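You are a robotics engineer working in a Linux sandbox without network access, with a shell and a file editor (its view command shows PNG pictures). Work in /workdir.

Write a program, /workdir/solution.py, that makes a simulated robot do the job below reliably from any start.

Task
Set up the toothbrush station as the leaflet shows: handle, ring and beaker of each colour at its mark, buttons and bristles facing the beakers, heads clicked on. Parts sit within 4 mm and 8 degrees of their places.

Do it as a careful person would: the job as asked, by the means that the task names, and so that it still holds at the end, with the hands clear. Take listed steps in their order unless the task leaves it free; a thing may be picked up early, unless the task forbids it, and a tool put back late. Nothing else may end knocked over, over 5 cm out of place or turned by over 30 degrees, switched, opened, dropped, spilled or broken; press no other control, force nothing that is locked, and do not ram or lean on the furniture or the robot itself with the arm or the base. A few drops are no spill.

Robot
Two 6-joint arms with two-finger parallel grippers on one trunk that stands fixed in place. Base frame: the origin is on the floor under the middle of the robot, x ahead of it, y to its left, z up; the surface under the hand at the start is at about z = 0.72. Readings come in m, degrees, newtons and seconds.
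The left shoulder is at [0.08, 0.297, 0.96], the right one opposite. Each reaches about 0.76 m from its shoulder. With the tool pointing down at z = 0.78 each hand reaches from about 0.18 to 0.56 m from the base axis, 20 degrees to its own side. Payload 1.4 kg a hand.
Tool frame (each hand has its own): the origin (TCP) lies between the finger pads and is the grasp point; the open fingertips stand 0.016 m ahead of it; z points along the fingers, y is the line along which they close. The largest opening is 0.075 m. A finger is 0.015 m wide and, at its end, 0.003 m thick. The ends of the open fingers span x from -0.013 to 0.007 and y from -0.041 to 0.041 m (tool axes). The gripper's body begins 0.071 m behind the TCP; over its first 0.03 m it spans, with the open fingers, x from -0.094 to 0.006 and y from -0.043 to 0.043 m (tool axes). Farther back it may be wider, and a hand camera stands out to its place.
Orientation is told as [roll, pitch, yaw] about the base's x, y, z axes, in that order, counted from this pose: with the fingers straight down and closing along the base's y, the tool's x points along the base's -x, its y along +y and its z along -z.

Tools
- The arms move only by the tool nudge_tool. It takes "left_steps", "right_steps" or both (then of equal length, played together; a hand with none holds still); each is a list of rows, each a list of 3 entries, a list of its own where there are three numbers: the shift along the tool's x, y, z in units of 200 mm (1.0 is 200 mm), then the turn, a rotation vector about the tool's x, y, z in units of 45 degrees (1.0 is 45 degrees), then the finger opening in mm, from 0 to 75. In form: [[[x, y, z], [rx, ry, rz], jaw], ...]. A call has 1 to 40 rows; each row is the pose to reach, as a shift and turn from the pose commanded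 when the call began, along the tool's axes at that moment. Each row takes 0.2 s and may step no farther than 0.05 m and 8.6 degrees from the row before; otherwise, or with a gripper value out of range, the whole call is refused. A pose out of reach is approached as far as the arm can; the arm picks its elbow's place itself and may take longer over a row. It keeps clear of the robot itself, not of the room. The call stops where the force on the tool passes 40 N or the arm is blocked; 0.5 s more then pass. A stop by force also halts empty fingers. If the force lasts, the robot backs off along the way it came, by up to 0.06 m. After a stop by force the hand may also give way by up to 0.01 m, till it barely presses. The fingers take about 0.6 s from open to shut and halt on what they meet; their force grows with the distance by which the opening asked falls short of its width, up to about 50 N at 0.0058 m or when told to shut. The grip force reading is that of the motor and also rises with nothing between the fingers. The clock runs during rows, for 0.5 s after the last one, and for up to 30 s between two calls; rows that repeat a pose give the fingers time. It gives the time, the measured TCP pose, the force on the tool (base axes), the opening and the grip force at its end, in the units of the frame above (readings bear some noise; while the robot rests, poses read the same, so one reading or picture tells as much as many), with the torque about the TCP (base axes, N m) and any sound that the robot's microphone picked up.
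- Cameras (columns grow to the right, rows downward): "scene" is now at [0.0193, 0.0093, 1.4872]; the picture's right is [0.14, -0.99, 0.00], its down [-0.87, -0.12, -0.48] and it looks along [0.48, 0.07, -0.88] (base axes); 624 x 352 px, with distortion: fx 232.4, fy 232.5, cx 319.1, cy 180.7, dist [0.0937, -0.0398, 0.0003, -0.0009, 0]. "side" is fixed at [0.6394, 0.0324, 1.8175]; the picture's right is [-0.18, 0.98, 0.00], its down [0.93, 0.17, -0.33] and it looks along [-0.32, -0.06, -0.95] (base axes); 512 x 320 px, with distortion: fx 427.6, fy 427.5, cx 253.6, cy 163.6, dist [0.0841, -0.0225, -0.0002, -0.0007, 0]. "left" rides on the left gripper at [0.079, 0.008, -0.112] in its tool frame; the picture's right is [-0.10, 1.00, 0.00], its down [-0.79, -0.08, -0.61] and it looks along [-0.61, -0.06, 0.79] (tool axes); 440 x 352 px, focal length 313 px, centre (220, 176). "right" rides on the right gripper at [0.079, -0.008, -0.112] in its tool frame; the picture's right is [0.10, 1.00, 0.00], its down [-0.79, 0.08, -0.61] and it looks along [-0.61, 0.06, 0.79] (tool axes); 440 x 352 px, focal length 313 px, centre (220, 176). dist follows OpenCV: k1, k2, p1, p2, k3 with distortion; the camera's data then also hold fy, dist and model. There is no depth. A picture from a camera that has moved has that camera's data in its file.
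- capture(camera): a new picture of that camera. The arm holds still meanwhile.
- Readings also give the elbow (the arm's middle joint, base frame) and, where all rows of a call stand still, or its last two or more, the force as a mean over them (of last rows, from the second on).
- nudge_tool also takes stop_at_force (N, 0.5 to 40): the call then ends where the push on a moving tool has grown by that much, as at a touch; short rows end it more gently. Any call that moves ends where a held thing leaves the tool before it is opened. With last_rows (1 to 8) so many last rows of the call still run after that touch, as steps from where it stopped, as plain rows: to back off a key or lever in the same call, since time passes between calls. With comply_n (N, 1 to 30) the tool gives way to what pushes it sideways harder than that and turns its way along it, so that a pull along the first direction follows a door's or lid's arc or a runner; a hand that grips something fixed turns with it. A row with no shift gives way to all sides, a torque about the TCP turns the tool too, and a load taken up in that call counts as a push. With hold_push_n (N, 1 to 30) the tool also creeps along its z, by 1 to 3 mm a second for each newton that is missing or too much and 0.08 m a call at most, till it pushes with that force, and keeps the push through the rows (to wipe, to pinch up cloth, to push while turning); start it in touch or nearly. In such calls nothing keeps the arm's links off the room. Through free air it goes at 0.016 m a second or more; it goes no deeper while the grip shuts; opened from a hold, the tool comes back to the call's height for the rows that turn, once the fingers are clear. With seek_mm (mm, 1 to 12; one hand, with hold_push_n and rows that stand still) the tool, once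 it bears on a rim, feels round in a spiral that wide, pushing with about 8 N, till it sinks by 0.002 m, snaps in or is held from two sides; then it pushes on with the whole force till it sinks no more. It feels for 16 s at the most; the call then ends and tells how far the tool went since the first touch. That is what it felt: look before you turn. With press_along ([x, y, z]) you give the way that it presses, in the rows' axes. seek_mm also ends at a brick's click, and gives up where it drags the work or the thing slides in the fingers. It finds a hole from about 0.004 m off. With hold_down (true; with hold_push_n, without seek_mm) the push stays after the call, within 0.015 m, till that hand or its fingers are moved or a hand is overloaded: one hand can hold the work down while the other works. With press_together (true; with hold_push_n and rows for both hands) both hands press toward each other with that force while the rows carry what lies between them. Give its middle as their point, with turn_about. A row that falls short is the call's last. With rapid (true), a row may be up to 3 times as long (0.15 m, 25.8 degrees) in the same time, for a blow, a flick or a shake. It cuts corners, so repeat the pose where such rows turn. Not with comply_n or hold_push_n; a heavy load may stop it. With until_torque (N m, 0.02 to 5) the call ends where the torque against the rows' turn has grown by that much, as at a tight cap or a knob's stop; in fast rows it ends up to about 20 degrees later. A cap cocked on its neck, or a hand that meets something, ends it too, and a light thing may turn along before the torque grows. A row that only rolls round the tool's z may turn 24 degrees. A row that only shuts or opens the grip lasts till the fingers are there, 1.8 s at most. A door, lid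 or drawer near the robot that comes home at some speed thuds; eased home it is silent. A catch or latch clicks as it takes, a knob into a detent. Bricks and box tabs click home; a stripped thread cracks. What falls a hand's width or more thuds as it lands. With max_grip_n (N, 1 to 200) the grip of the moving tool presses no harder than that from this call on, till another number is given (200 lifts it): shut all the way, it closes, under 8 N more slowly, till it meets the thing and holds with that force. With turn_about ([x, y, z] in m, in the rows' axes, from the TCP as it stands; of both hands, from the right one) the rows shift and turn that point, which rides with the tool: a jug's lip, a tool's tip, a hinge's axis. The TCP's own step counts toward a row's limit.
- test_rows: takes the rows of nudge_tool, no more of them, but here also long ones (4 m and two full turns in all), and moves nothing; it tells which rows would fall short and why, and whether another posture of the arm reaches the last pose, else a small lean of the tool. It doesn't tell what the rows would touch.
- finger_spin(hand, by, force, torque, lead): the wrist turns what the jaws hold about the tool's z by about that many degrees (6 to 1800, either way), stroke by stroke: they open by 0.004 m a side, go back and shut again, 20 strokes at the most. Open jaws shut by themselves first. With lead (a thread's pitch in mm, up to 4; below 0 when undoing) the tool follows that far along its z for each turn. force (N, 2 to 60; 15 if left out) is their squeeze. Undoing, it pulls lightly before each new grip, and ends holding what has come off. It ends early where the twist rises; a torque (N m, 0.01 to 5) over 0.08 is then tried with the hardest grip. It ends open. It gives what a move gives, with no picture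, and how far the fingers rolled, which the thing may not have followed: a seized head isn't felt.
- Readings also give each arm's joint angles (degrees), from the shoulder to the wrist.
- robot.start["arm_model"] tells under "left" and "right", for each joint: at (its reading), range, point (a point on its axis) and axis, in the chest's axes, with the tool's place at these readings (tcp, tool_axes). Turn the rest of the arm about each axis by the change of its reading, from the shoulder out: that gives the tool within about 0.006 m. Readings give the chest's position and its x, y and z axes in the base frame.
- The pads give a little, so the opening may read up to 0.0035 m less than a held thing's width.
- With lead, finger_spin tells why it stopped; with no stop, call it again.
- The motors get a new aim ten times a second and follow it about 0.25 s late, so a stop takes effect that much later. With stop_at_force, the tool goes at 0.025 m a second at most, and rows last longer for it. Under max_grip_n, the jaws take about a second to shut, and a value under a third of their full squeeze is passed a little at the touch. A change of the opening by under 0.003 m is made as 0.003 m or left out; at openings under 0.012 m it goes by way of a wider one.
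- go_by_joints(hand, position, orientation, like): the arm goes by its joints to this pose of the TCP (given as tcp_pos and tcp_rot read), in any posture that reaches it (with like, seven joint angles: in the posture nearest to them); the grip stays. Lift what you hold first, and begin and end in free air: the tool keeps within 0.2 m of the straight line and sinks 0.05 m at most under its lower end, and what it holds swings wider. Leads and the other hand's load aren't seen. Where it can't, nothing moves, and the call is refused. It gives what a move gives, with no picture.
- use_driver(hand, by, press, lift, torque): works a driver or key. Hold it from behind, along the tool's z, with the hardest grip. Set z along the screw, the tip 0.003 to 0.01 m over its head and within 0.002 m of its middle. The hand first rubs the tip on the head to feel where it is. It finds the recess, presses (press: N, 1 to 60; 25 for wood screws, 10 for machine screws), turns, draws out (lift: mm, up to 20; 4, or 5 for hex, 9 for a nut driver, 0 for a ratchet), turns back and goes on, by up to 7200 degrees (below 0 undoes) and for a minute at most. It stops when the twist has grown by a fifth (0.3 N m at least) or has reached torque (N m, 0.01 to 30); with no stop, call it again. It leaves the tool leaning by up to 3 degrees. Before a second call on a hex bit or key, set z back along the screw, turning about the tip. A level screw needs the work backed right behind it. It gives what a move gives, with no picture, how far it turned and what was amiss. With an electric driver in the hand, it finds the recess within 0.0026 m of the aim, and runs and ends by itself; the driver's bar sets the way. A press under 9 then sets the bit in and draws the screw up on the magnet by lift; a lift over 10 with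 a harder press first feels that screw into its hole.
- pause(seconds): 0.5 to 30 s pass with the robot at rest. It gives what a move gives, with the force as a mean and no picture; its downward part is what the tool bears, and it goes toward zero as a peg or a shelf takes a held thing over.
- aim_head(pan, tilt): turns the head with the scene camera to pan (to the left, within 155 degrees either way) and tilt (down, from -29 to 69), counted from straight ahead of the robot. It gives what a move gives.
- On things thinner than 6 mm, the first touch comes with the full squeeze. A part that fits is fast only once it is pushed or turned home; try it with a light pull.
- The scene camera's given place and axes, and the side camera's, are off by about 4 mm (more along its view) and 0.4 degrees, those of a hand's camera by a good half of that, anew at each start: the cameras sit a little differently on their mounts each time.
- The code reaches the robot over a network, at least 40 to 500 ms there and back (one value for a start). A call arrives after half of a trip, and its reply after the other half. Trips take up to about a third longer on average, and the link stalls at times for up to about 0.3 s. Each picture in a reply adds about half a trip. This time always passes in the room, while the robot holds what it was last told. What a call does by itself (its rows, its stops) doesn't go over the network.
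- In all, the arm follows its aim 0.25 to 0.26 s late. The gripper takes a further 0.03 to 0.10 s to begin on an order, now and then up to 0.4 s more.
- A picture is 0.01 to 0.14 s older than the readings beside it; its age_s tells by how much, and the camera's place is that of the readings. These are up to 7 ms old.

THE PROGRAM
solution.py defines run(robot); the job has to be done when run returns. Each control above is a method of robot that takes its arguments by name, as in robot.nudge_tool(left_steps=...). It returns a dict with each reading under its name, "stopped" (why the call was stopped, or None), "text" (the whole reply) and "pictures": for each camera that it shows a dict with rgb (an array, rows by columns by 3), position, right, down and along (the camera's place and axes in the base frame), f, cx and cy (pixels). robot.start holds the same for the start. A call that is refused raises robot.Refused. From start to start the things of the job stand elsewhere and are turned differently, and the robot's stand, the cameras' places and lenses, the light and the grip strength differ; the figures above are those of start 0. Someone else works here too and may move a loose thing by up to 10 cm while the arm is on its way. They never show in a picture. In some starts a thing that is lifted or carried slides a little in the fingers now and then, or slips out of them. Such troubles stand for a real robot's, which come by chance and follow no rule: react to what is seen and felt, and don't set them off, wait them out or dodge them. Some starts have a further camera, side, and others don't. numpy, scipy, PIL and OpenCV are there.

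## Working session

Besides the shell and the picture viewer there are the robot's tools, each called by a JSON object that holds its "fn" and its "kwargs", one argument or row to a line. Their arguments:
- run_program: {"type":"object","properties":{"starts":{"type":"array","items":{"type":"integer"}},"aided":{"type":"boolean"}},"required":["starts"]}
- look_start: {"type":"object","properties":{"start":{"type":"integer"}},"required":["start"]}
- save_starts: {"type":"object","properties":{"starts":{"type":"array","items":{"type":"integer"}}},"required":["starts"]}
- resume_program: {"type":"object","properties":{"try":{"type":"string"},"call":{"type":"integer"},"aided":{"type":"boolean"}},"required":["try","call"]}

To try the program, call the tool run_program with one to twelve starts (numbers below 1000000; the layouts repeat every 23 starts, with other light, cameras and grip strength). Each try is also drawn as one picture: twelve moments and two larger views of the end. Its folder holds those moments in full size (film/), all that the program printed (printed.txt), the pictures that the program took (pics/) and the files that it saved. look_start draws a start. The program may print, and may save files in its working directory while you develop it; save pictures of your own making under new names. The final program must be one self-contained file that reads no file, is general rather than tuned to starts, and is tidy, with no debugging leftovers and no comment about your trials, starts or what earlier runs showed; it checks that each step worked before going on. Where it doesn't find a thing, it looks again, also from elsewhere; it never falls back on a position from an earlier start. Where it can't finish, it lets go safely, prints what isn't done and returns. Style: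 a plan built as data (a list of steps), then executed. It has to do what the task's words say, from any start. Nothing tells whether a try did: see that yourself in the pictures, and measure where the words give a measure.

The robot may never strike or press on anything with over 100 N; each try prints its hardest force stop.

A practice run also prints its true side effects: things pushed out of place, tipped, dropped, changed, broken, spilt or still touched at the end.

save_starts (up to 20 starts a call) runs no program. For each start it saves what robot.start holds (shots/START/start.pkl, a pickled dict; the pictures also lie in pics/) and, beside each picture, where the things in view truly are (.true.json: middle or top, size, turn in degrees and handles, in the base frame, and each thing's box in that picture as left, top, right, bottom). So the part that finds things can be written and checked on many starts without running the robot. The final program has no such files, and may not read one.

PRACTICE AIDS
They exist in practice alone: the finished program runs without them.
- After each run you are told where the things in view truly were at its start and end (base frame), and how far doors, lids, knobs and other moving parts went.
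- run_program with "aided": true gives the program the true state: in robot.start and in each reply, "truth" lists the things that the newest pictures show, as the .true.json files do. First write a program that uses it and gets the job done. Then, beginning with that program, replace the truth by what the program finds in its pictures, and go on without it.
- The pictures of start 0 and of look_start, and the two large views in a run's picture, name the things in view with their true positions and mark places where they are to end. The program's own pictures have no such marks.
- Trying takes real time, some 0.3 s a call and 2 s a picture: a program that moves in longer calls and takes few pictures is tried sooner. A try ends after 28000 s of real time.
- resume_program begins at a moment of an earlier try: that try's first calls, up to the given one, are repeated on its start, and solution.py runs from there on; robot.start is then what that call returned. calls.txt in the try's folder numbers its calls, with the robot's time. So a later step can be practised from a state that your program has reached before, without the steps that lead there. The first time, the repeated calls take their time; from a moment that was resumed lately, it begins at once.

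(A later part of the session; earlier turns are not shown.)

```bash
cd /workdir; cat src/g_work.py
```

```text
# ---------------------------------------------------------------------------- picking

APPROACH, LETTING_GO, RING_FEELING_JAW, LOOKING_JAW = 45., 4.5, 13., 30.
TOUCH_GIVE, HEEL = .5, -1.
ROCKING, ROCKING_TORQUE = dict(ring=12, timer=30), 150


def holder_of(cell, part):
    """The body that takes a part, and the part's place on it."""
    if part.kind in ('ring', 'head'):
        return cell.part('handle', part.colour), shift(z=SHOULDER_Z if part.kind == 'ring' else COLLAR_TOP)
    return cell.base, shift(MARK_X[part.colour], RECESS_Y if part.kind == 'beaker' else POCKET_Y, SEAT_Z)


def seat_of(cell, part):
    holder, local = holder_of(cell, part)
    return holder.pose @ local


def backed_off(poses, distance):
    """Tool poses drawn back along the fingers."""
    return poses @ shift(z=-distance)


class Grasp:
    """A hand's pose on a part, and the turn about its axis with which the part is set in.

    A hand that is tilted backward takes the part with the heel of its pads, which is then lowest.
    """

    def __init__(self, part, height, tilt, yaw):
        grip = KINDS[part.kind].grip
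        across = grip.pad[0] if tilt > 0 else HEEL
        self.local = hand_pose((0, 0, height), yaw, tilt) @ shift(-across, 0, -grip.pad[1])
        self.height, self.tilt = height, tilt
        self.yaw, self.twist = yaw, 0.
        self.width, self.opening, self.origin = grip.width, min(grip.width + grip.opening, OPEN), None


def landmarks(part):
    """Some points on what shows of a standing part."""
    points = part.shape.cloud[part.shape.cloud[:, 2] > part.sunk]
    return carry(upright(part.pose), points[::len(points) // 40 + 1])


def best_of(arm, paths, jaws, ignore, bonus, room, least=1., in_sight=None):
    """Of paths (rows of tool poses), the index and the merit of the roomiest one within reach.

    The points in_sight should show to the hand's camera where the path begins.
    """
    slack = arm.slack(paths).min(1)
    hope = np.minimum(slack / 2, 12) + bonus
    best = None, -np.inf
    for k in np.argsort(-hope):
        if slack[k] > 3 and hope[k] > best[1]:
            gap = arm.clearance(paths[k], jaws, ignore, floor_height=-np.inf).min()
            merit = hope[k] - 3 * max(0, room - gap) - .5 * max(0, 2.3 * room - gap)
            if in_sight is not None and gap > least:
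                merit -= 10 * ramp(arm.hidden(paths[k][0], in_sight, ignore), .15, .6)
            if gap > least and merit > best[1]:
                best = k, merit
    return best


def plan_grasp(cell, arm, part, seat):
    """The grasp that leaves the most room both where the part stands and at a seat, or None."""
    kind, start = KINDS[part.kind], upright(part.pose)
    holder, width = holder_of(cell, part)[0], kind.grip.width
    yaws = {'handle': np.array([90.]), 'head': np.arange(50., 131, 10)}.get(
        part.kind, np.arange(0., 360, 10) - heading(start))
    groups = [[k] for k in range(len(yaws))] if part.has_front else [list(range(len(yaws)))]
    ignore = (part, holder, cell.part('ring', part.colour)) if holder is not cell.base else (part,)
    whims, best = 3 * cell.whim(len(yaws)), (None, -np.inf)
    for rank, (height, tilt) in enumerate(itertools.product(kind.grip.heights, kind.grip.tilts)):
        if 12 - rank * .7 < best[1]:
            break
        grasps = [Grasp(part, height, tilt, yaw) for yaw in yaws]
        tools, opening = np.array([grasp.local for grasp in grasps]), grasps[0].opening
        taking = start @ np.stack([backed_off(tools, APPROACH), backed_off(tools, 8), tools, tools, tools,
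                                   shift(z=30) @ tools], 1)
        jaws = np.array([opening, opening, opening, (opening + width) / 2, width, width])
        setting = seat @ np.stack([tools, backed_off(tools, 25), backed_off(tools, APPROACH),
                                   shift(z=kind.rims[0] + 8) @ tools], 1)
        in_hand = carry(inverse(tools[0]), part.shape.cloud)
        if min(solid.distance(in_hand).min() for solid in arm.palm.shape.solids) < 4:
            continue
        for group in groups:
            take, first = best_of(arm, taking[group], jaws, (part,), whims[group], kind.grip.room,
                                  in_sight=landmarks(part))
            put, second = best_of(arm, setting[group], width + LETTING_GO, ignore,
                                  -abs(wrap(yaws[group] - 90)) / 40, 6, -1.5)
            if take is not None and put is not None and min(first, second) - rank * .7 > best[1]:
                grasp = grasps[group[take]]
                grasp.twist = yaws[group[put]] - grasp.yaw
                best = grasp, min(first, second) - rank * .7
    return best[0]


def pose_on(part, local):
    """A function that gives a hand's pose on a standing part, as the part's estimate improves."""
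    facing = heading(part.pose)

    def goal():
        pose = upright(part.pose) if part.kind == 'ring' else part.pose
        return (pose if part.has_front else pose @ turn(facing - heading(pose))) @ local
    return goal


def come_near(cell, arm, part, goal, jaw):
    """Brings the hand in front of its goal on a part, and makes sure that the part is there."""
    place, tray = part.pose[:3, 3], cell.trays[:part.kind in ('ring', 'head')]
    arm.travel(backed_off(goal(), APPROACH), jaw)
    if not cell.look(arm, *tray, part)[part] or np.linalg.norm(part.pose[:3, 3] - place) > 12:
        part.known = False
        raise Trouble(f'the {part.name} is no longer where it was')


def withdraw(arm, reason):
    """Draws the open hand back from a part that it cannot take."""
    arm.move(backed_off(arm.pose, APPROACH), pace=8)
    raise Trouble(reason)


def feel_height(arm, part, start, level, depths):
    """Lowers the fingertips onto a surface at level over the part's foot, which tells its height."""
    def tips():
        corners = np.concatenate([carry(finger.pose, finger.shape.corners) for finger in arm.fingers])
        return corners[:, 2].min() - part.pose[2, 3] - level + TOUCH_GIVE

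    arm.settle(start)
    above = arm.pose
    for depth in tips() + np.array(depths):
        arm.creep(arm.command_for(shift(z=-depth) @ above))
        say('   felt', round(tips(), 1), 'lag', round(arm.pose[2, 3] - above[2, 3] + depth, 1))
        if arm.pose[2, 3] > above[2, 3] - depth + 2.5:
            part.assume(arm.tool, shift(z=tips()) @ part.pose, sigmas(np.inf, np.inf, np.inf, .5))
            break
    arm.creep(arm.command_for(above), pace=3)


def come_close(cell, arm, part, goal, jaw):
    """Brings the hand from near its goal onto it. Small parts are hard to range, and so are felt."""
    if part.kind == 'ring':
        arm.move(shift(z=20) @ goal(), pace=8, jaw=RING_FEELING_JAW)
        feel_height(arm, part, shift(z=13) @ goal(), RING_HEIGHT, (4.5,))
        arm.set_jaw(max(jaw, LOOKING_JAW))
        cell.look(arm, *cell.trays[:cell.beside_tray(part)], part)
        arm.set_jaw(jaw)
    else:
        arm.settle(backed_off(goal(), 22))
    if part.kind == 'head':
        feel_height(arm, part, shift(z=2) @ goal(), 0, (4, 9))
    with arm.other.imagined(arm.other.rest):
        gap = arm.clearance(goal()[None], jaw, (part,), floor_height=-np.inf)[0]
    if gap < -.5:
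        withdraw(arm, f'there is too little room at the {part.name}')
    if part.kind == 'ring':
        arm.reach(lambda: shift(z=10) @ goal(), .8)
        arm.creep(arm.command_for(goal()), pace=2.5)
        if arm.off(goal()) > 2.5:
            arm.creep(arm.command_for(shift(z=-2.5) @ goal()))
        return
    arm.settle(goal())
    before = goal()
    cell.look(arm, part)
    if np.linalg.norm((goal() - before)[:3, 3]) > 6:
        part.known = False
        withdraw(arm, f'the {part.name} is not between the fingers')
    if arm.off(goal()) > 1.2:
        arm.reach(goal, 1.2)


def way_out(cell, ring):
    """The short shift that takes a ring farthest from its neighbours, but not to the table's brink."""
    place, cloud = ring.pose[:3, 3], cell.cloud((ring,))
    cloud = cloud[abs(cloud[:, 2] - place[2] - RING_HEIGHT) < RING_HEIGHT - 2, :2]
    ways = turn(np.arange(0, 360, 15))[:, :3, 0] * 14

    def room(points):
        to_brink = points[:, 0] - np.interp(points[:, 1], cell.brink[:, 1], cell.brink[:, 0])
        return np.minimum(cdist(points[:, :2], cloud).min(1), 2.5 * to_brink)

    return ways[np.argmax(room(place + ways / 2) + room(place + ways))]


def draw_out(cell, arm, ring):
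    """Draws a ring that is hemmed in to a free spot, with a corner of the shut fingers in its hole."""
    way = way_out(cell, ring)
    yaws, tilts, rolls = grid(np.arange(0, 360, 10), (32, 22, 14), (0, -14, 14)).T
    tools = hand_pose((0, 0, RING_HEIGHT - 3), yaws, tilts) @ turn(rolls, (1, 0, 0)) @ frame(-FINGERTIP)
    paths = upright(ring.pose) @ np.stack([backed_off(tools, APPROACH), shift(z=15) @ tools, shift(z=2) @ tools], 1)
    to_beam = cell.trunk.shape.solids[0].distance(carry(frame(way) @ paths[:, -1], arm.palm.shape.corners)).min(-1)
    bonus = tilts / 5 - abs(rolls) / 7 + np.minimum(to_beam, 20) / 2 + 3 * cell.whim(len(paths))
    best = best_of(arm, np.concatenate([paths, frame(way) @ paths], 1), np.array([LOOKING_JAW, LOOKING_JAW, 0] * 2),
                   (ring,), bonus, 3, in_sight=landmarks(ring))[0]
    if best is None:
        raise Trouble(f'there is no clear way to the {ring.name}')
    say('   draw out', yaws[best] + heading(ring.pose), tilts[best], rolls[best], way)
    goal = pose_on(ring, shift(z=2) @ tools[best])
    come_near(cell, arm, ring, goal, LOOKING_JAW)
    come_close(cell, arm, ring, goal, 0.)
    arm.creep(arm.command_for(shift(z=-3) @ arm.pose))
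    start = arm.pose
    for share in (1.1, 1.5, 2):
        arm.creep(arm.pressing(frame(share * way) @ start, -.7 * UP, FINGERTIP))
        say('   drawn', (arm.pose - start)[:3, 3], arm.force)
        if (arm.pose - start)[:3, 3] @ unit(way) > 12:
            break
    arm.creep(arm.command_for(arm.pose), pace=4)
    ring.restart(None, frame(way) @ upright(ring.pose), STANDING)
    arm.move(shift(z=12) @ arm.pose, backed_off(shift(z=12) @ arm.pose, APPROACH), pace=6)
    arm.set_jaw(LOOKING_JAW)
    cell.look(arm, cell.trays[0], ring)


def take_hold(cell, arm, part, grasp):
    """Shuts the fingers on a part."""
    goal = pose_on(part, grasp.local)
    come_near(cell, arm, part, goal, grasp.opening)
    come_close(cell, arm, part, goal, grasp.opening)
    miss = between(goal(), arm.pose)
    if arm.off(goal()) < 3.2:
        arm.set_jaw(0, max_grip_n=KINDS[part.kind].grip.squeeze)
    say('   miss', miss[3:], 'width', round(arm.width, 1), grasp.width)
    by_its_bevels = part.kind == 'handle' and arm.width > grasp.width + 1.1 and cell.attempt < 3
    if abs(arm.width - grasp.width) > 4 or by_its_bevels:
        arm.set_jaw(grasp.opening)
        part.known = False
        withdraw(arm, f'the fingers missed the {part.name}')
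    in_hand = inverse(grasp.local @ motion(miss * [0, 1, 0, 1, 0, 1]))
    sight = np.r_[0, 0, 0, unit(carry(inverse(in_hand), arm.mount[None, :3, 3])[0])]
    part.restart(arm.tool, in_hand, spread(np.array([.5 * DEG, 1.5 * DEG, .5 * DEG, .8, .2, .8]), inverse(in_hand))
                 + spread(sigmas(0, 1.5, 0, 0)) + 1.5 * np.outer(sight, sight))
    arm.held, arm.grasp, grasp.origin, part.placed = part, grasp, part.pose, False


def let_go(arm, part, jaw):
    """Opens the fingers round a part that stands on the table or a tray, and draws them back."""
    arm.held = None
    arm.set_jaw(jaw)
    part.attach(None)
    arm.move(backed_off(arm.pose, APPROACH), pace=8)


def set_down(arm, pose):
    """Lowers the held part to a pose just below it, and lets go."""
    arm.creep(arm.command_for(pose @ inverse(arm.held.local)), pace=2)
    let_go(arm, arm.held, arm.grasp.opening)


def rock_loose(arm, part, tray):
    """Lifts a part a little; if it is jammed at the tray's lip, it is rocked till it comes free."""
    start, foot = arm.pose, frame(part.pose[:3, 3])
    side = unit(start[:3, 1] * [1, 1, 0])
    axes = np.cross(UP, np.outer((1, -1), side * np.sign(side @ (foot - tray.pose)[:3, 3])))
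    angles, hand = np.arange(0, ROCKING[part.kind] + 1, 3), inverse(foot) @ start
    for stroke in range(8):
        arm.creep(arm.command_for(shift(z=7 + (stroke > 0)) @ start))
        say('   pull', arm.pull(), 'rise', (arm.pose - start)[:3, 3], 'w', arm.width)
        if arm.pull()[2] < 1.8:
            return
        arm.set_jaw(0, max_grip_n=200)
        paths = [foot @ shift(z=1 + 13 * np.sin(angles * DEG) * (part.kind == 'timer')) @ turn(angles, axis) @ hand
                 for axis in axes[:1 + (part.kind == 'timer')]]
        margins = [np.minimum(arm.slack(path), arm.clearance(path, arm.width, (tray,), floor_height=-np.inf))
                   for path in paths]
        counts = [np.argmin(np.r_[margin, 0] > 1) for margin in margins]
        best = np.argmax(counts)
        path = paths[best][:max(counts[best], 1)]
        say('   rock', counts)
        out, back = ([arm.pressing(pose, 1.5 * UP, part.local[:3, 3], way * ROCKING_TORQUE * axes[best])
                      for pose in path[::way]] for way in (1, -1))
        arm.creep(*out, pace=8)
        say('   out', between(foot, arm.pose @ inverse(hand)) / ([DEG] * 3 + [1] * 3), arm.pull(), arm.width)
        arm.creep(*back, pace=8)
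        say('   back', between(foot, arm.pose @ inverse(hand)) / ([DEG] * 3 + [1] * 3), arm.pull(), arm.width)
    arm.creep(arm.command_for(start))
    raise Trouble(f'the {part.name} does not come free')


def lift_off(cell, arm, part, grasp):
    """Takes hold of a part and lifts it clear of its tray."""
    kind = KINDS[part.kind]
    say('   grasp', grasp.height, grasp.tilt, grasp.yaw, grasp.twist)
    take_hold(cell, arm, part, grasp)
    tray = cell.trays[kind.hand]
    at_lip = not tray.known or abs(max(abs(inverse(tray.pose) @ part.pose)[:2, 3] - TRAY_HALF)) < 35
    if at_lip and part.kind in ROCKING:
        try:
            rock_loose(arm, part, tray)
        except Trouble as trouble:
            let_go(arm, part, grasp.opening)
            raise Stuck(f'the {part.name} is stuck in the tray') from trouble
    taken = part.local
    arm.move(shift(z=36 if kind.racked else 30) @ arm.pose, pace=6)
    say('   lifted lag', round(arm.lag, 1))
    if at_lip and part.kind == 'ring' and arm.lag > 6:
        set_down(arm, grasp.origin)
        raise Stuck(f'the tray comes up with the {part.name}')
    cell.look(arm, part)
    if between(taken, part.local)[5] < -10 and cell.attempt < 4:
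        set_down(arm, grasp.origin)
        raise Trouble(f'the {part.name} slid in the fingers')


def put_down(arm, pose):
    """Carries the held part to a pose on the table or a tray, and sets it down."""
    hand = pose @ inverse(arm.held.local)
    arm.other.park()
    arm.retire(shift(z=40) @ hand)
    arm.settle(shift(z=30) @ hand)
    set_down(arm, pose)


def set_free(cell, arm, ring):
    """Moves a ring that can't be taken the way its seat needs: to a free spot, or at least a little."""
    spots = cell.trays[0].pose @ shift(np.arange(-90, 91, 6), FREE_ROW, TRAY_FLOOR - 1)
    others = cell.cloud((ring, cell.trays[0]))
    room = cdist(spots[:, :3, 3], others[others[:, 2] < TABLE + 40]).min(1)
    spot = spots[np.argmax(np.minimum(room, 36) - np.linalg.norm((spots - ring.pose)[:, :3, 3], axis=1) / 30)]
    arm.other.park()
    grasp = plan_grasp(cell, arm, ring, spot) if cell.trays[0].known else None
    if grasp is None or cell.attempt == 4:
        draw_out(cell, arm, ring)
    else:
        say('   regrasp', spot[:3, 3])
        lift_off(cell, arm, ring, grasp)
        put_down(arm, spot @ turn(grasp.twist))


def pick(cell, arm, part):
    """Takes a part from where it stands."""
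    if np.linalg.norm(arm.other.pose[:2, 3] - part.pose[:2, 3]) < 260:
        arm.other.park()
    with arm.other.imagined(arm.other.rest):
        grasp = plan_grasp(cell, arm, part, seat_of(cell, part))
    if part.kind == 'ring' and (grasp is None or cell.attempt == 4):
        set_free(cell, arm, part)
        grasp = plan_grasp(cell, arm, part, seat_of(cell, part))
    if grasp is None:
        raise Trouble(f'there is no clear grasp of the {part.name}')
    lift_off(cell, arm, part, grasp)


# ---------------------------------------------------------------------------- placing

LATTICE = np.array([(1.3 * (i + j % 2 / 2), 1.15 * j) for i in range(-3, 4) for j in range(-4, 5)])
FEELING_OFFSETS = LATTICE[np.argsort(np.linalg.norm((LATTICE - [.01, .1]) / [1, 1.5], axis=1))][:21]
SNAP_FORCES = (16, 21, 26)
SNAP_COURSE = np.r_[np.linspace(.2, 1, 16), np.ones(6), np.linspace(.9, .05, 10)]


def is_astray(cell, part):
    """If a part that was felt to go home is seen farther from its seat than a picture can err."""
    offset = inverse(seat_of(cell, part)) @ part.pose
    return (np.linalg.norm(offset[:3, 3]) > 8 or lean(offset) > 8 or part.has_front and abs(heading(offset)) > 15
            or part.kind == 'beaker' and (offset[2, 3] > 4 or lean(offset) > 5.5))


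def watch(carrier, goal, point, subjects, anew=False):
    """Sets the other hand's camera where it sees a point from the side, with the carrier at goal.

    With anew it is to look from another way than it does now. Gives the arm that is to watch:
    the carrier itself if the other finds no place.
    """
    observer = carrier.other
    facing, now = heading(goal @ FINGERS_DOWN), unit(point - observer.camera.pose[:3, 3])

    def cost(bearing, far, elevation):
        parallax = np.degrees(np.arccos(np.clip(sight_line(bearing, elevation) @ now, -1, 1)))
        return (abs(abs(wrap(bearing - facing)) - 70) / 20 + far / 60 + abs(elevation - 28) / 25
                + 5 * anew * ramp(parallax, 32, 0))

    with carrier.imagined(goal):
        poses = observer.vantages(point + grid((-8, 8), (-8, 8), (2, 14)), (190, 220, 250, 280, 310, 350, 400),
                                  (12, 20, 28, 36, 45), cost, subjects)
    if observer.visit(poses):
        return observer
    observer.park()
    return carrier


class Placing:
    """Sets the held part into its seat, watched by the other hand."""

    def __init__(self, cell, arm):
        self.cell, self.arm, self.part, self.observer = cell, arm, arm.held, arm
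        self.kind, self.holder = KINDS[self.part.kind], holder_of(cell, self.part)[0]
        self.facing = heading(seat_of(cell, self.part) @ turn(arm.grasp.twist) @ arm.grasp.local
                              @ FINGERS_DOWN)
        self.low_side, self.clear = unit(np.array(self.kind.lean, float)), self.kind.rims[0]

    @property
    def rise(self):
        """Where the part's foot is, seen from its seat."""
        return (inverse(seat_of(self.cell, self.part)) @ self.part.pose)[:3, 3]

    def goal(self, height, offset=(0, 0), leaning=0.):
        """The hand's pose with the part so high over its seat."""
        pose, hand = seat_of(self.cell, self.part) @ shift(*offset, height), inverse(self.part.local)
        spin = 0 if self.part.has_front else self.facing - heading(pose @ hand @ FINGERS_DOWN)
        return pose @ turn(leaning, np.cross(UP, (*self.kind.lean, 0))) @ turn(spin) @ hand

    def command(self, height, offset=(0, 0), leaning=0., down=0., aside=0.):
        """The command for that pose, with the foot pressing down and toward its low side."""
        force = seat_of(self.cell, self.part)[:3, :3] @ np.r_[aside * self.low_side, -down]
        return self.arm.pressing(self.goal(height, offset, leaning), force, self.part.local[:3, 3])

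    def look(self, arm):
        """Measures the part and its holder; the carrier's fingers tell where a hidden part is."""
        fingers = self.arm.fingers if arm is not self.arm and self.holder is not self.cell.base else ()
        return self.cell.look(arm, *self.cell.station(), *fingers, self.part)

    def standoff(self):
        """A pose from which the carrier sees past the part to its seat."""
        poses = np.array([frame(-back * turn(self.facing)[:3, 0] + up * UP) @ self.goal(self.clear + 8)
                          for back in (50, 35, 20, 0) for up in ((25, 40) if may_slide(self.part) else (6, 25))])
        gaps = self.arm.clearance(poses, self.arm.width, load=(self.part.shape, self.part.local))
        return poses[np.argmax(np.minimum(np.minimum(gaps, 2 * self.arm.slack(poses)), 10))]

    def present(self, anew):
        """Sends the other hand to watch, and holds the part before its seat; gives what was seen."""
        cell, arm = self.cell, self.arm
        self.observer = watch(arm, self.goal(self.clear + 8),
                              carry(seat_of(cell, self.part), self.clear * UP[None])[0],
                              (self.part, self.holder), anew)
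        seen = self.look(self.observer)
        station = [seen[body] for body in cell.station()]
        if False in station and not any(station) and not anew:
            cell.base.known = False
            raise Trouble('the base is no longer where it was')
        arm.travel(self.standoff())
        return seen, self.look(arm), self.look(self.observer)

    def approach(self):
        """Brings the part over its seat, and has both measured from two sides."""
        arm, witnesses = self.arm, self.cell.station() if self.holder is self.cell.base else [self.holder]
        looks = self.present(False)
        if self.part.kind in ('dispenser', 'timer') or self.cell.attempt:
            looks += self.present(True)
        arm.move(self.goal(self.clear + 11), pace=8)
        arm.settle(self.goal(self.clear + 6))
        looks += (self.look(arm),)
        if not any(seen[body] for seen in looks for body in witnesses):
            raise Trouble(f'the {self.holder.name} is not to be seen')
        verdicts = [seen[self.part] for seen in looks[1:]]
        if may_slide(self.part) and False in verdicts and not any(verdicts) and self.cell.attempt < 2:
            raise Trouble(f'the {self.part.name} has shifted in the fingers')

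    def peck(self, rim, offset):
        """Tries to pass a rim at an offset, with the lower edge of the foot first if it is tipped."""
        arm, low_side = self.arm, self.low_side
        if low_side.any():
            behind = offset - 2.2 * low_side
            arm.creep(self.command(rim - 1, behind, 1), self.command(rim - 1.5, behind, 1, down=.7),
                      self.command(rim - 2, offset + low_side, 1, down=1, aside=1.8),
                      self.command(rim - 4, offset + low_side, .2, down=1.3, aside=.8), pace=2)
        else:
            arm.creep(self.command(rim - 8, offset))
        say('   peck', offset, '->', self.rise, arm.force)
        return self.rise[2] < rim - 3

    def offsets(self, rim):
        """Where to try a rim, in order. A ring skids forward on the collar, so it is tried from the near side."""
        if rim > self.kind.rims[-1] or self.part.kind == 'beaker':
            return FEELING_OFFSETS[:9] * 2.3
        return (0, -.6) - FEELING_OFFSETS if self.part.kind == 'ring' else FEELING_OFFSETS

    def enter(self, rim):
        """Feels for the way past a rim. The first touch on the rim tells how high the part truly is."""
        arm, part = self.arm, self.part
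        for count, offset in enumerate(self.offsets(rim)):
            above = rim + 3 + 1.5 * self.low_side.any(), offset - 2.2 * self.low_side, 1
            arm.settle(self.goal(*above))
            if count % 7 == 0 and self.look(self.observer)[part] is False and may_slide(part):
                self.look(arm)
            if np.linalg.norm(self.rise[:2] - above[1]) > .5:
                arm.reach(lambda: self.goal(*above), .8)
            say('   above', self.rise, 'rot', between(seat_of(self.cell, part), part.pose)[:3] / DEG)
            if self.peck(rim, offset):
                return
            if count == 0 and self.holder is not self.cell.base and abs(self.rise[2] - rim) < 4:
                part.assume(self.holder, shift(z=rim - .5 - self.rise[2]) @ part.pose,
                            sigmas(np.inf, np.inf, np.inf, .6))
            arm.creep(self.command(rim + 3, offset, 1), pace=3)
        raise Trouble(f'the {part.name} does not go in')

    def is_seen_high(self):
        """If the part is seen to rest on a rim that is too low to be told by feel for sure."""
        self.part.loosen(spread(sigmas(0, 0, 0, 2.5)))
        self.look(self.observer)
        say('   seen', self.rise)
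        return self.rise[2] > 3

    def lower(self):
        """Lowers the part till it bears on its seat."""
        shallow = self.part.kind == 'beaker'
        self.arm.creep(self.command(-2), pace=2)
        for force in (2, 3) if shallow else (2, 4, 7):
            self.arm.creep(self.command(-1, down=force), pace=4)
            say('   push', force, self.rise, between(seat_of(self.cell, self.part), self.part.pose)[:3] / DEG, self.arm.force)
            if self.rise[2] < 2:
                break
        home = abs(self.rise[2] + 1) < 3.5
        self.arm.creep(self.command(max(self.rise[2], 0) - 1), pace=5)
        if not home or shallow and self.cell.attempt < 3 and self.is_seen_high():
            raise Trouble(f'the {self.part.name} does not go home')

    def snap_on(self):
        """Presses a head onto its shaft; tells if it snapped. Once on, it is not pulled back."""
        self.arm.creep(self.command(2))
        say('   down', self.rise, self.arm.force)
        if self.rise[2] < 6.5:
            raise Trouble(f'the {self.part.name} went past the shaft')
        snaps = self.cell.snaps
        for force in SNAP_FORCES:
            self.arm.dither([self.command(0, down=share * force) for share in SNAP_COURSE])
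            say('   press', force, self.rise, self.arm.force)
            if self.cell.snaps > snaps:
                return True
        return self.rise[2] < 2

    def release(self, felt_home=True):
        """Lets go, looks, and tells if the part is in its place."""
        arm, part, in_base = self.arm, self.part, self.holder is self.cell.base
        arm.held, part.placed = None, True
        arm.set_jaw(arm.grasp.width + LETTING_GO + 2.5 * (part.kind != 'timer'))
        part.attach(self.holder)
        part.loosen(spread(sigmas(3 if part.kind == 'beaker' else 1, 1, .6, 1.5)))
        arm.move(backed_off(arm.pose, APPROACH), pace=6)
        seen = [self.look(self.observer)[part]]
        seen += [] if seen[0] else [self.look(arm)[part]]
        say('   left', self.rise, 'rot', between(seat_of(self.cell, part), part.pose)[:3] / DEG)
        if in_base or not felt_home:
            part.known = any(seen) or seen.count(False) <= felt_home
            part.placed = part.known and not (any(seen) and is_astray(self.cell, part))
        if not part.placed:
            part.attach(None)
            part.loosen(ASKEW * (part.kind == 'beaker'))
        elif in_base:
            part.assume(self.holder, seat_of(self.cell, part) @ turn(0 if part.has_front else heading(part.local)),
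                        sigmas(1, 1, 1.2 if part.kind == 'beaker' else .4, .5))
        return part.placed

    def has_fallen_in(self):
        """If a part that has slipped out of the fingers right over its seat now sits in it."""
        part, rise = self.part, self.rise
        if part.kind == 'head' or np.linalg.norm(rise[:2]) > 20 or rise[2] > self.clear + 15:
            return False
        part.restart(self.holder, holder_of(self.cell, part)[1], spread(sigmas(2, 4, .6, 1)))
        part.known = True
        return self.release(felt_home=False)


def place(cell, arm, part):
    """Sets the held part into its seat."""
    placing = Placing(cell, arm)
    try:
        placing.approach()
        for rim in placing.kind.rims:
            placing.enter(rim)
        snapped = placing.snap_on() if part.kind == 'head' else placing.lower()
    except Trouble:
        if arm.held:
            arm.move(shift(z=max(placing.clear + 15 - placing.rise[2], 15)) @ arm.pose, pace=4)
        elif placing.has_fallen_in():
            return
        raise
    if not placing.release():
        raise Trouble(f'the {part.name} does not sit in its place')
    if part.kind == 'head' and not snapped:
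        print(f'Not done: the {part.name} did not snap on')
```

```bash
cd /workdir; cat src/i_plan.py; cat rp.py; cat t84.py; ls runs/051*; sed -n 1,187p src/b_shapes.py | grep -n "def head_shape" -A22; grep -n "def tray_shape" -B8 -A28 src/b_shapes.py
```

```text
# ---------------------------------------------------------------------------- the job

ATTEMPTS, ATTEMPTS_AFTER_FAILURE, ATTEMPTS_IF_STUCK = 7, 2, 3
STAGES_TO_WAIT = {2: 1, 4: 2}
STAGES = dict(handle=2, ring=3, head=4, dispenser=5, timer=5, beaker=6)
BELOW = dict(ring='handle', head='ring')
TRAY_SPOTS = ((500, 310), (350, 310), (600, 310), (400, 420), (400, 220), (230, 310), (520, 430), (520, 200),
              (290, 400), (290, 230))

Step = collections.namedtuple('Step', 'stage title action subjects after')
Step.__doc__ = """stage is the step's number on the leaflet; after is the title of the step that it needs."""


def find_base(cell):
    """Finds the base with the head's camera, and measures it with the free hands' cameras."""
    for pan in (0, 20, -20):
        view = cell.overview(pan)
        rough, seen = cell.base.pose, []
        for arm in cell.arms:
            if cell.base.known and not arm.held:
                seen.append(cell.measure_base(arm, (0, 45)))
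                arm.park()
        cell.base.known = any(seen)
        if cell.base.known:
            view.camera.local = frame((cell.base.pose - rough)[:3, 3]) @ view.camera.local
            cell.chart(view)
            return
    raise Trouble('the base is not to be seen')


def tray_spots(cell, arm):
    return [(x, cell.base.pose[1, 3] + arm.side * y) for x, y in TRAY_SPOTS]


def find_parts(cell):
    """Looks over the trays on both sides of the base for all parts."""
    for hand, arm in enumerate(cell.arms):
        parts = cell.waiting(arm)
        if all(part.known for part in parts):
            continue
        cell.search(arm, parts, tray_spots(cell, arm), () if cell.attempt else (cell.first_view,))
        if all(part.known for part in parts if part.kind in ('handle', 'dispenser')):
            cell.measure_tray(hand)
        arm.park()
    missing = [part.name for part in cell.parts if not part.known]
    if missing and cell.attempt < 2:
        raise Trouble(f'the {missing[0]} is not to be seen')


def find_again(cell, arm, part, place):
    """Looks for a part round the place where it was last seen, then all over its tray."""
    spots = [place[:2] + offset for offset in ((0, 0), (-70, 0), (70, 0))]
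    arm.other.park()
    return cell.search(arm, [part], spots + tray_spots(cell, arm))


def take_stock(cell, arm):
    """Looks over the parts that wait for a hand, and finds those that have been moved meanwhile."""
    parts = [part for part in cell.waiting(arm) if part.known]
    places = np.array([part.pose[:3, 3] for part in parts])
    if not parts or not cell.view_from_above(arm, (places.min(0) + places.max(0)) / 2 + 30 * UP):
        return
    cell.look(arm, cell.trays[cell.arms.index(arm)])
    view = cell.view
    gone = {part: part.pose for part in parts if cell.is_gone(view, part)}
    for part in gone:
        say('   gone', part.name, part.pose[:3, 3])
        part.known = False
    view.bodies, view.maps = cell.bodies(), {}
    for part in [part for part in gone if not cell.detect(view, part)]:
        if not find_again(cell, arm, part, gone[part][:3, 3]):
            part.restart(None, gone[part], STANDING)
            part.known = True


def rule_out_look_alike(cell, arm, part):
    """What lies beside the tray and can't be taken may not be the part, so the tray is searched once more."""
    pose, part.known = part.pose, False
    arm.other.park()
    if not cell.search(arm, [part], tray_spots(cell, arm)[:2]):
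        part.restart(None, pose, STANDING)
        part.known = True


def set_up_base(cell):
    if not cell.base.known:
        find_base(cell)
    if not any(part.placed for part in cell.parts):
        arrange_base(cell)


def install(cell, part):
    """Brings a part to its seat, from whatever state an earlier attempt has left."""
    arm = cell.arms[KINDS[part.kind].hand]
    below = BELOW.get(part.kind)
    if below and not cell.part(below, part.colour).placed:
        raise Trouble(f'its {below} is not in place')
    if not cell.base.known:
        set_up_base(cell)
    if arm.held is not part:
        if cell.attempt == 3 and part.known and cell.beside_tray(part):
            rule_out_look_alike(cell, arm, part)
        if not part.known and not find_again(cell, arm, part, part.pose[:3, 3]):
            raise Trouble(f'the {part.name} is not to be seen')
        take_stock(cell, arm)
        pick(cell, arm, part)
    place(cell, arm, part)


def clear_hands(cell):
    for arm in cell.arms:
        arm.park()


def make_plan(cell):
    """The leaflet's steps: base, handles, rings, heads, dispensers and timer, beakers."""
    plan = [Step(0, 'find the base', find_base, (), None),
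            Step(0, 'find the parts', find_parts, (), 'find the base'),
            Step(1, 'turn the base to the front', set_up_base, (), 'find the parts')]
    for part in cell.parts:
        after = f'set in the {part.colour} {BELOW[part.kind]}' if part.kind in BELOW else plan[2].title
        plan.append(Step(STAGES[part.kind], f'set in the {part.name}', install, (part,), after))
    return plan + [Step(np.inf, 'clear the hands', clear_hands, (), None)]


def carry_out(cell, plan):
    """Does the steps in their order. A step that fails is tried again, each time a little differently.

    If its part can't be taken, the rest of its stage goes first, and later the next stage too,
    since their parts may be in its way. Once a step has been given up, the others get fewer attempts.
    """
    failures = Trouble, cell.robot.Refused, np.linalg.LinAlgError
    queue, attempts, jams = [(step, 0) for step in plan], ATTEMPTS, collections.Counter()
    while queue:
        titles = [step.title for step, _ in queue]
        step, cell.attempt = queue.pop([step.after in titles for step, _ in queue].index(False))
        say('==', step.title, cell.attempt, f'{cell.time:.0f}s')
        try:
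            step.action(cell, *step.subjects)
        except failures as trouble:
            say('!', step.title, str(trouble), f'#{cell.robot.n}')
            loaded = [arm for arm in cell.arms if arm.held]
            jams[step.title] += isinstance(trouble, Stuck)
            if cell.attempt + 1 < attempts and jams[step.title] < ATTEMPTS_IF_STUCK:
                wait = 0 if loaded else STAGES_TO_WAIT.get(cell.attempt, 0)
                ahead = sum(other.stage < step.stage + wait for other, _ in queue) if wait else 0
                queue.insert(ahead, (step, cell.attempt + 1))
                continue
            print(f'Not done: {step.title} ({trouble})')
            attempts = ATTEMPTS_AFTER_FAILURE
            for arm in loaded:
                with contextlib.suppress(*failures):
                    put_down(arm, arm.grasp.origin)


def run(robot):
    cell = Cell(robot)
    carry_out(cell, make_plan(cell))
# offline replay of the first search on saved pictures
import sys, glob, json, pickle, re
from PIL import Image
SRC = sys.argv[1]
src = ''.join(open(f).read() for f in sorted(glob.glob(f'/workdir/{SRC}/[a-z]_*.py')))
src = src.replace("        if best[0]:\n            part.restart(None, upright", "        if best[0]:\n            NOTE(self, part, best)\n            part.restart(None, upright")
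exec(src)
np.set_printoptions(precision=0, suppress=True)
def say(*a): pass
FOUND = []
def NOTE(cell, part, best): FOUND.append((cell.robot.last, part.name, best[0], best[1][:3, 3].copy()))
class End(Exception): pass
class Replay:
    class Refused(Exception): pass
    def __init__(s, d):
        k = int(d.split('start')[1]) % 23
        s.start = pickle.load(open(f'shots/{k}/start.pkl', 'rb')); s.rep = {x: v for x, v in s.start.items() if x != 'pictures'}
        s.pics = {c: [f for f in sorted(glob.glob(f'{d}/pics/*_{c}.png'), key=lambda f: int(f.split('/')[-1].split('_')[0])) if '/000_' not in f] for c in ('left', 'right', 'scene')}
    def aim_head(s, **a): return dict(s.rep, stopped=None, text='', time_s=0)
    def capture(s, camera):
        f = s.pics[camera].pop(0); s.last = f.split('/')[-1][:-4]
        p = json.load(open(f[:-3] + 'json')); p['rgb'] = np.array(Image.open(f).convert('RGB'))
        return dict(pictures={camera: p})
    def nudge_tool(s, **a):
        for n in ('left', 'right'):
            if n + '_steps' not in a: continue
            arm = [x for x in s.cell.arms if x.name == n][0]; r = a[n + '_steps'][-1]
            P = arm.reading_in(s.rep) @ motion(np.r_[np.array(r[1]) * 45 * DEG, np.array(r[0]) * 200])
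            s.rep[n + '_tcp_pos'] = (P[:3, 3] - arm.bias) / 1000; s.rep[n + '_tcp_rot'] = Rotation.from_matrix((P @ FINGERS_DOWN)[:3, :3]).as_euler('xyz', degrees=True)
            s.rep[n + '_width'] = r[2] / 1000
        return dict(s.rep, stopped=None, text='', time_s=0)
Cell.view_from_above = lambda *a, **k: True
Arm.park = lambda s: None
def replay(d):
    R = Replay(d); c = Cell(R); R.cell = c; FOUND.clear()
    find_base(c); find_parts(c)
    return c
if __name__ == '__main__':
    for d in sys.argv[2:]:
        try: c = replay(d)
        except Exception as e: print(d, 'ERR', repr(e)); continue
        heads = [f for f in FOUND if 'head' in f[1]]
        print(d[5:], 'last', c.robot.last, 'heads', ' '.join(f'{f[0][:3]}:{f[2]:.2f}' for f in heads), '| min others', ' '.join(f'{k}:{min(f[2] for f in FOUND if k in f[1]):.2f}' for k in ('handle', 'ring', 'dispenser', 'timer', 'beaker')))
        for p in c.parts:
            t = c.trays[KINDS[p.kind].hand]; loc = (inverse(t.pose) @ p.pose)[:2, 3]
            if c.beside_tray(p) or not p.known or p.kind == 'head' and abs(loc[1] + 5) > 8:
                print('     ', p.name, p.known, p.pose[:3, 3], 'tray', loc, 'wall %.0f' % np.linalg.norm(c.wall[:, :2] - p.pose[:2, 3], axis=1).min(), ['%s %.2f' % (f[0], f[2]) for f in FOUND if f[1] == p.name])
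import sys
sys.argv=['rp.py','src']
exec(open('rp.py').read().replace("if __name__ == '__main__':", "if 0:"))
for d in ('runs/050_start539','runs/044_start468','runs/044_start471','runs/048_start1004'):
    c=replay(d); print(d, round(heading(c.trays[0].pose),1), [(round(heading(p.pose),1), p.pose[:3,3].round(), round(np.sqrt(p.doubt(c.trays[0])[2,2])/DEG,1)) for p in c.parts if p.kind=='handle'])
runs/051_start1012:
calls.txt
film
film.png
pics
printed.txt
solution.py

runs/051_start1013:
calls.txt
film
film.png
pics
printed.txt
solution.py

runs/051_start1014:
calls.txt
film
film.png
pics
printed.txt
solution.py

runs/051_start1015:
calls.txt
film
film.png
pics
printed.txt
solution.py

runs/051_start1016:
calls.txt
film
film.png
pics
printed.txt
solution.py

runs/051_start1017:
calls.txt
film
film.png
pics
printed.txt
solution.py

runs/051_start1018:
calls.txt
film
film.png
pics
printed.txt
solution.py

runs/051_start1019:
calls.txt
film
film.png
pics
printed.txt
solution.py

runs/051_start1020:
calls.txt
film
film.png
pics
printed.txt
solution.py

runs/051_start1021:
calls.txt
film
film.png
pics
printed.txt
solution.py

runs/051_start1022:
calls.txt
film
film.png
pics
printed.txt
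solution.py

runs/051_start1023:
calls.txt
film
film.png
pics
printed.txt
solution.py
128:def head_shape(_):
129-    neck, brush = 35.5, 47.5
130-    return Shape([Solid('white', lathe([(0, 6.85), (.6, 7.25), (6, 7.3), (14, 7.05), (24, 5.4), (neck, 3.2)])),
131-                  Solid('white', lathe([(neck, 3.2), (brush, 2.75)])),
132-                  Solid('white', np.r_[box((-5, 5), (-2, 2), (brush + 1, 69)), box((-4, 4), (-2, 2), (brush, 70))]),
133-                  Solid('white', box((-4.4, 4.4), (-11.7, -2), (49.5, 68)))])
134-
135-
136-def dispenser_shape(colour):
137-    return Shape([Solid('white', lathe([(0, 13), (32, 13)])),
138-                  Solid(colour, lathe([(32, 12.7), (83.5, 12.7)])),
139-                  Solid('white', lathe([(83.5, 13), (87.8, 13), (89.8, 10.9)])),
140-                  Solid('white', lathe([(89.8, 10.9), (106, 10.9), (108, 8.9)]))])
141-
142-
143-def timer_shape(_):
144-    return Shape([Solid('cork', lathe([(0, 13), (5.7, 13)])),
145-                  Solid('sand', lathe([(7.7, 6.8), (14, 8.45), (26, 7.9), (33.5, 2)])),
146-                  Solid('cork', lathe([(76.3, 13), (81, 13), (82, 12)]))])
147-
148-
149-def beaker_shape(colour):
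150-    return Shape([Solid(colour, lathe([(0, 22.6), (1, 23.6), (77, 27.3), (78, 26.3)]))])
91-        recess = Solid('hole', lathe([(PLATE_TOP - .1, 25), (PLATE_TOP + .05, 25)], x, RECESS_Y))
92-        solids += [recess,
93-                   Solid(colour, lathe([(SEAT_Z, 20), (SEAT_Z + .1, 20)], x, RECESS_Y), recess),
94-                   Solid(colour, box((x - 12, x + 12), (20.3, 27.3), film)),
95-                   Solid('hole', box((x - 12.35, x + 12.35), (POCKET_Y - 10.3, POCKET_Y + 10.3), film))]
96-    return Shape(solids)
97-
98-
99:def tray_shape(hand):
100-    """The left tray (0) has a rack, a row of pegs and a row of studs; the right one a rack."""
101-    (x, y), lip = TRAY_HALF, (0, LIP_TOP)
102-    solids = [Solid('tray', box((LIP_WIDTH - x, x - LIP_WIDTH), (LIP_WIDTH - y, y - LIP_WIDTH),
103-                                (0, 1))),
104-              Solid('tray', box((-RACK_HALF[hand], RACK_HALF[hand]),
105-                                (RACK_Y[hand] - 20, RACK_Y[hand] + 20), (TRAY_FLOOR, RACK_TOP)))]
106-    for side in (-1, 1):
107-        solids += [Solid('tray', box((side * x, side * (x - LIP_WIDTH)), (3 - y, y - 3), lip)),
108-                   Solid('tray', box((3 - x, x - 3), (side * y, side * (y - LIP_WIDTH)), lip))]
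109-    for across in (-93, -31, 31, 93) if hand == 0 else ():
110-        solids += [Solid(None, lathe([(TRAY_FLOOR, r), (TRAY_FLOOR + h, r)], across, along)[::4])
111-                   for along, r, h in ((-90, 4, 4), (-5, 1.6, 14))]
112-    return Shape(solids, grain=2.)
113-
114-
115-def handle_shape(colour):
116-    button = lathe([(9.5, 5.5), (10.7, 5.5)])[:, [0, 2, 1]] * [1, -1, 1] + [0, 0, 83.6]
117-    return Shape([Solid(colour, bevelled([(0, 10.8, 8.6, 4.4), (1.5, 11.9, 9.7, 5),
118-                                          (SHOULDER_Z - 2, 11.9, 9.7, 5), (SHOULDER_Z, 10.5, 8.3, 4.5)])),
119-                  Solid('white', button),
120-                  Solid('white', lathe([(SHOULDER_Z, 5.4), (COLLAR_TOP, 5.4)])),
121-                  Solid(None, lathe([(COLLAR_TOP, 2.2), (SHAFT_TOP, 2.2)]))])
122-
123-
124-def ring_shape(colour):
125-    return Shape([Solid(colour, lathe([(0, 8.9), (.6, 9.5), (7.4, 9.5), (RING_HEIGHT, 8.9)]))])
126-
127-
```

```bash
cd /workdir; cat src/h_base.py; cat ed.py; cat final.py
```

```text
# ---------------------------------------------------------------------------- moving the base

BASE_WEIGHT = 12.
BASE_RIM = np.r_[grid(np.linspace(-1, 1, 13), (-1, 1), (0,)),
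                 grid((-1, 1), np.linspace(-1, 1, 5), (0,))] * np.r_[BASE_HALF, 0]

BLOCK_DEPTH = BASE_HALF[1] - BLOCK_FRONT

BaseGrip = collections.namedtuple('BaseGrip', 'local width lift borne point')
BaseGrip.__doc__ = """The hand lifts the base by lift or else draws it, and bears a share of its weight at a point."""
BASE_GRIPS = (
    [BaseGrip(hand_pose((0, POCKET_Y, 35), yaw, tilt), BLOCK_DEPTH, 12, 1., (0, 8, 14))
     for tilt in (10, 0, 22, -12, 34) for yaw in (0, 180)]
    + [BaseGrip(hand_pose((x, POCKET_Y, 22), yaw, tilt) @ frame(-FINGERTIP), BLOCK_DEPTH, 0, .3, (x, 20, 14))
       for x in (-60, 60, -120, 120) for tilt in (15, 35, 55) for yaw in (0, 180)]
    + [BaseGrip(hand_pose((x, RECESS_Y, SEAT_Z), yaw, tilt) @ frame(-FINGERTIP), 24, 0, -.2, (0, 8, 14))
       for x in (0, -74, 74) for tilt in (20, 35, 50) for yaw in (90, 270)])


def on_table(places):
    """Poses of the base from rows of x, y and heading."""
    return shift(places[..., 0], places[..., 1], TABLE) @ turn(places[..., 2])


def comfort(cell, poses):
    """For poses of the base, how far the arms stay from their limits; far off they are softer."""
    worst = np.full(len(poses), 20.)
    for part in cell.parts:
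        if abs(MARK_X[part.colour]) < 50:
            continue
        kind, (holder, seat) = KINDS[part.kind], holder_of(cell, part)
        seat = seat if holder is cell.base else holder_of(cell, holder)[1] @ seat
        yaws = (90,) if part.kind in ('handle', 'dispenser') else (70, 90, 110)
        tools = np.array([Grasp(part, kind.grip.heights[0], tilt, yaw).local
                          for tilt in kind.grip.tilts[:4] for yaw in yaws])
        tools, arm = poses[:, None] @ seat @ shift(z=kind.rims[0]) @ tools, cell.arms[kind.hand]
        gaps = cell.trunk.shape.solids[0].distance(carry(tools, arm.palm.shape.corners[::3])).min(-1)
        worst = np.minimum(worst, np.minimum(joint_slack(arm.side, tools), gaps / 2).max(1))
    return worst - 12 * ramp(poses[:, 0, 3], 460, 560) - abs(wrap(heading(poses) + 90)) / 2


def base_route(cell):
    """Poses that lead the base to where both arms reach all seats; none if it is there already."""
    start = np.r_[cell.base.pose[:2, 3], heading(cell.base.pose)]

    def room(places):
        return cell.room_at(carry(on_table(places), BASE_RIM)).min(-1)

    goals = grid(np.arange(340, 570, 10), np.arange(-180, 181, 10), np.arange(-125, -54, 5))
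    brink = np.median(cell.brink[:, 0])
    goals = goals[(room(goals) > 9) & (carry(on_table(goals), BASE_RIM)[..., 0].min(-1) > brink + 10)]
    ease = comfort(cell, on_table(np.r_[goals, [start]]))
    if ease[-1] >= min(ease.max() - 3, 12):
        return []
    goal = goals[np.argmax(ease[:-1] + np.minimum(room(goals), 25) / 8
                           - np.linalg.norm(goals[:, :2] - start[:2], axis=1) / 200)]
    best = None, np.inf
    short = wrap(goal[2] - start[2])
    for swing in (short, short - 360 * np.sign(short)):
        end = np.r_[goal[:2], start[2] + swing]
        for via in [None, *grid(np.arange(max(330, brink + 80), 510, 15), goal[1] + np.arange(-45, 46, 5))]:
            keys = np.array([start, end] if via is None else
                            [start, np.r_[via, start[2]], np.r_[via, end[2]], end])
            along = np.r_[0, np.cumsum(np.linalg.norm(np.diff(keys, axis=0) * [1, 1, 2], axis=1))]
            steps = np.linspace(0, along[-1], int(along[-1] / 6) + 2)
            places = np.stack([np.interp(steps, along, column) for column in keys.T], 1)
            wanted = np.minimum(room(start) + steps / 5, 9)
            cost = along[-1] + 40 * (wanted - room(places)).max(initial=0) + places[:, 0].mean() / 2
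            if cost < best[1]:
                best = on_table(places), cost
    return best[0]


def choose_base_grip(cell, route):
    """The arm and the grip that take the base farthest along a route, and how far that is."""
    best = None, 1
    for arm, (rank, grip) in itertools.product(cell.arms, enumerate(BASE_GRIPS)):
        tools = np.r_[[backed_off(route[0] @ grip.local, APPROACH)], shift(z=grip.lift) @ route @ grip.local]
        slack = arm.slack(tools)
        count = np.argmin(np.r_[slack, 0] > 6) - 1
        merit = count * (1 if grip.lift else .2) + min(slack[:count + 2].min(), 25) / 10 - rank / 20
        if arm.held or count < 3 or merit < best[1]:
            continue
        with arm.other.imagined(arm.other.rest):
            gaps = arm.clearance(tools[:count + 1:2], grip.width + 26, (cell.base,), floor_height=-np.inf)
        if gaps.min() > 8:
            best = (arm, grip, count), merit
    if best[0] is None:
        raise Trouble('there is no clear grip on the base')
    return best[0]


def lead_base(arm, base, grip, route):
    """Leads the gripped base along a route, and sets it down at the end."""
    base.attach(arm.tool)
    arm.held, arm.grasp = base, grip
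    hand, point = inverse(base.local), carry(base.local, np.array([grip.point], float))[0]
    raised = [arm.pressing(shift(z=grip.lift) @ pose @ hand, grip.borne * BASE_WEIGHT * UP, point) for pose in route]
    arm.follow(line(arm.command, raised[0], 5) + raised[1:] + raised[-1:] * 2)
    say('   carried', base.pose[:3, 3], heading(base.pose), lean(base.pose), arm.width)
    lag = frame((route[-1] - base.pose)[:3, 3] * [1, 1, 0])
    arm.creep(arm.command_for(lag @ route[-1] @ hand), pace=3)
    arm.creep(arm.command_for(shift(z=TABLE - base.pose[2, 3]) @ upright(base.pose) @ hand), pace=3)
    say('   set', base.pose[:3, 3], heading(base.pose), lean(base.pose))
    arm.held = None
    base.restart(None, shift(*base.pose[:2, 3], TABLE) @ turn(heading(base.pose)), spread(sigmas(.7, 3, 6, 2)))


def move_base(cell, route):
    """Carries the base by its block, or draws it by a wall, along as much of a route as it can."""
    base = cell.base
    arm, grip, count = choose_base_grip(cell, route)
    say('   base grip', arm.name, grip.width, [k for k, g in enumerate(BASE_GRIPS) if g is grip], count, len(route), route[count - 1][:2, 3], heading(route[count - 1]))
    arm.other.park()
    arm.travel(backed_off(base.pose @ grip.local, APPROACH), grip.width + 26)
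    if not cell.look(arm)[base] or np.linalg.norm(base.pose[:3, 3] - route[0][:3, 3]) > 15:
        base.known = False
        raise Trouble('the base is no longer where it was')
    arm.move(backed_off(base.pose @ grip.local, 25), pace=8)
    for _ in range(2):
        arm.settle(base.pose @ grip.local)
    arm.set_jaw(0, max_grip_n=200)
    say('   width', arm.width)
    if abs(arm.width - grip.width) < 5:
        try:
            lead_base(arm, base, grip, route[:count])
        except Trouble as slip:
            withdraw(arm, str(slip))
    arm.set_jaw(grip.width + 20)
    arm.move(backed_off(arm.pose, APPROACH + 25), pace=8)
    if not cell.measure_base(arm, (0,)):
        base.known = False
        raise Trouble('the base is not where it was set down')


def arrange_base(cell):
    """Turns the base to face the robot, within easy reach of both arms."""
    for _ in range(8):
        route = base_route(cell)
        if not len(route):
            return
        move_base(cell, route)
    raise Trouble('the base does not come within reach')


def sub(path, old, new):
    s=open(path).read(); assert s.count(old)==1,(path,s.count(old),old[:60]); open(path,'w').write(s.replace(old,new))
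def cut(path, a, b, new):
    s=open(path).read(); i=s.index(a); j=s.index(b,i) if b else len(s); open(path,'w').write(s[:i]+new+s[j:])
A,B,C,D,E,F,G,H,I=['/workdir/src/'+n+'.py' for n in 'a_geometry b_shapes c_belief d_vision e_arm f_cell g_work h_base i_plan'.split()]
import glob, re, ast, collections
parts = [open(f).read().strip('\n') for f in sorted(glob.glob('src/[a-z]_*.py'))]
lines = [l for l in ('\n\n\n'.join(parts) + '\n').split('\n') if not re.match(r'\s*(say\(|self\.time = |self\.force = |self\.height, self\.tilt = )', l)]
text = '\n'.join(lines)
open('solution.py', 'w').write(text)
tree = ast.parse(text)
loads = collections.Counter(n.id for n in ast.walk(tree) if isinstance(n, ast.Name) and isinstance(n.ctx, ast.Load))
attrs = collections.Counter(n.attr for n in ast.walk(tree) if isinstance(n, ast.Attribute) and isinstance(n.ctx, ast.Load))
print(len(lines), 'lines; longest', max(map(len, lines)), '; over 120:', [i + 1 for i, l in enumerate(lines) if len(l) > 120])
for node in tree.body:
    names = [node.name] if isinstance(node, (ast.FunctionDef, ast.ClassDef)) else [n.id for t in getattr(node, 'targets', []) for n in ast.walk(t) if isinstance(n, ast.Name)]
    names += [(a.asname or a.name) for a in getattr(node, 'names', [])]
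    for name in names:
        if not loads[name] and name != 'run': print('unused', name)
for node in ast.walk(tree):
    if isinstance(node, ast.ClassDef):
        for f in node.body:
            if isinstance(f, ast.FunctionDef) and not f.name.startswith('__') and not attrs[f.name]: print('unused method', node.name, f.name)
    if isinstance(node, ast.FunctionDef):
        used = {n.id for n in ast.walk(node) if isinstance(n, ast.Name) and isinstance(n.ctx, ast.Load)}
        for name in {n.id for n in ast.walk(node) if isinstance(n, ast.Name) and isinstance(n.ctx, ast.Store)} | {a.arg for a in node.args.args}:
            if name not in used and name not in ('_', 'self'): print('unused local', node.name, name)
for a in {n.attr for n in ast.walk(tree) if isinstance(n, ast.Attribute) and isinstance(n.ctx, ast.Store)}:
    if not attrs[a]: print('unused attribute', a)
import builtins
stores = {n.id for n in ast.walk(tree) if isinstance(n, ast.Name) and isinstance(n.ctx, ast.Store)} | {n.arg for n in ast.walk(tree) if isinstance(n, ast.arg)} | {n.name for n in ast.walk(tree) if isinstance(n, (ast.FunctionDef, ast.ClassDef, ast.ExceptHandler))} | {(a.asname or a.name) for n in tree.body for a in getattr(n, 'names', [])}
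print('undefined', [n for n in loads if n not in stores and not hasattr(builtins, n)])
print('suspicious', [l.strip()[:100] for l in lines if re.search(r'\bsay\b|truth|open\(|pickle|debug|trial|TODO|\bstart \d|layout|\n\n\n\n', l)])
print('blank runs', len(re.findall(r'\n\n\n\n', text)))
```

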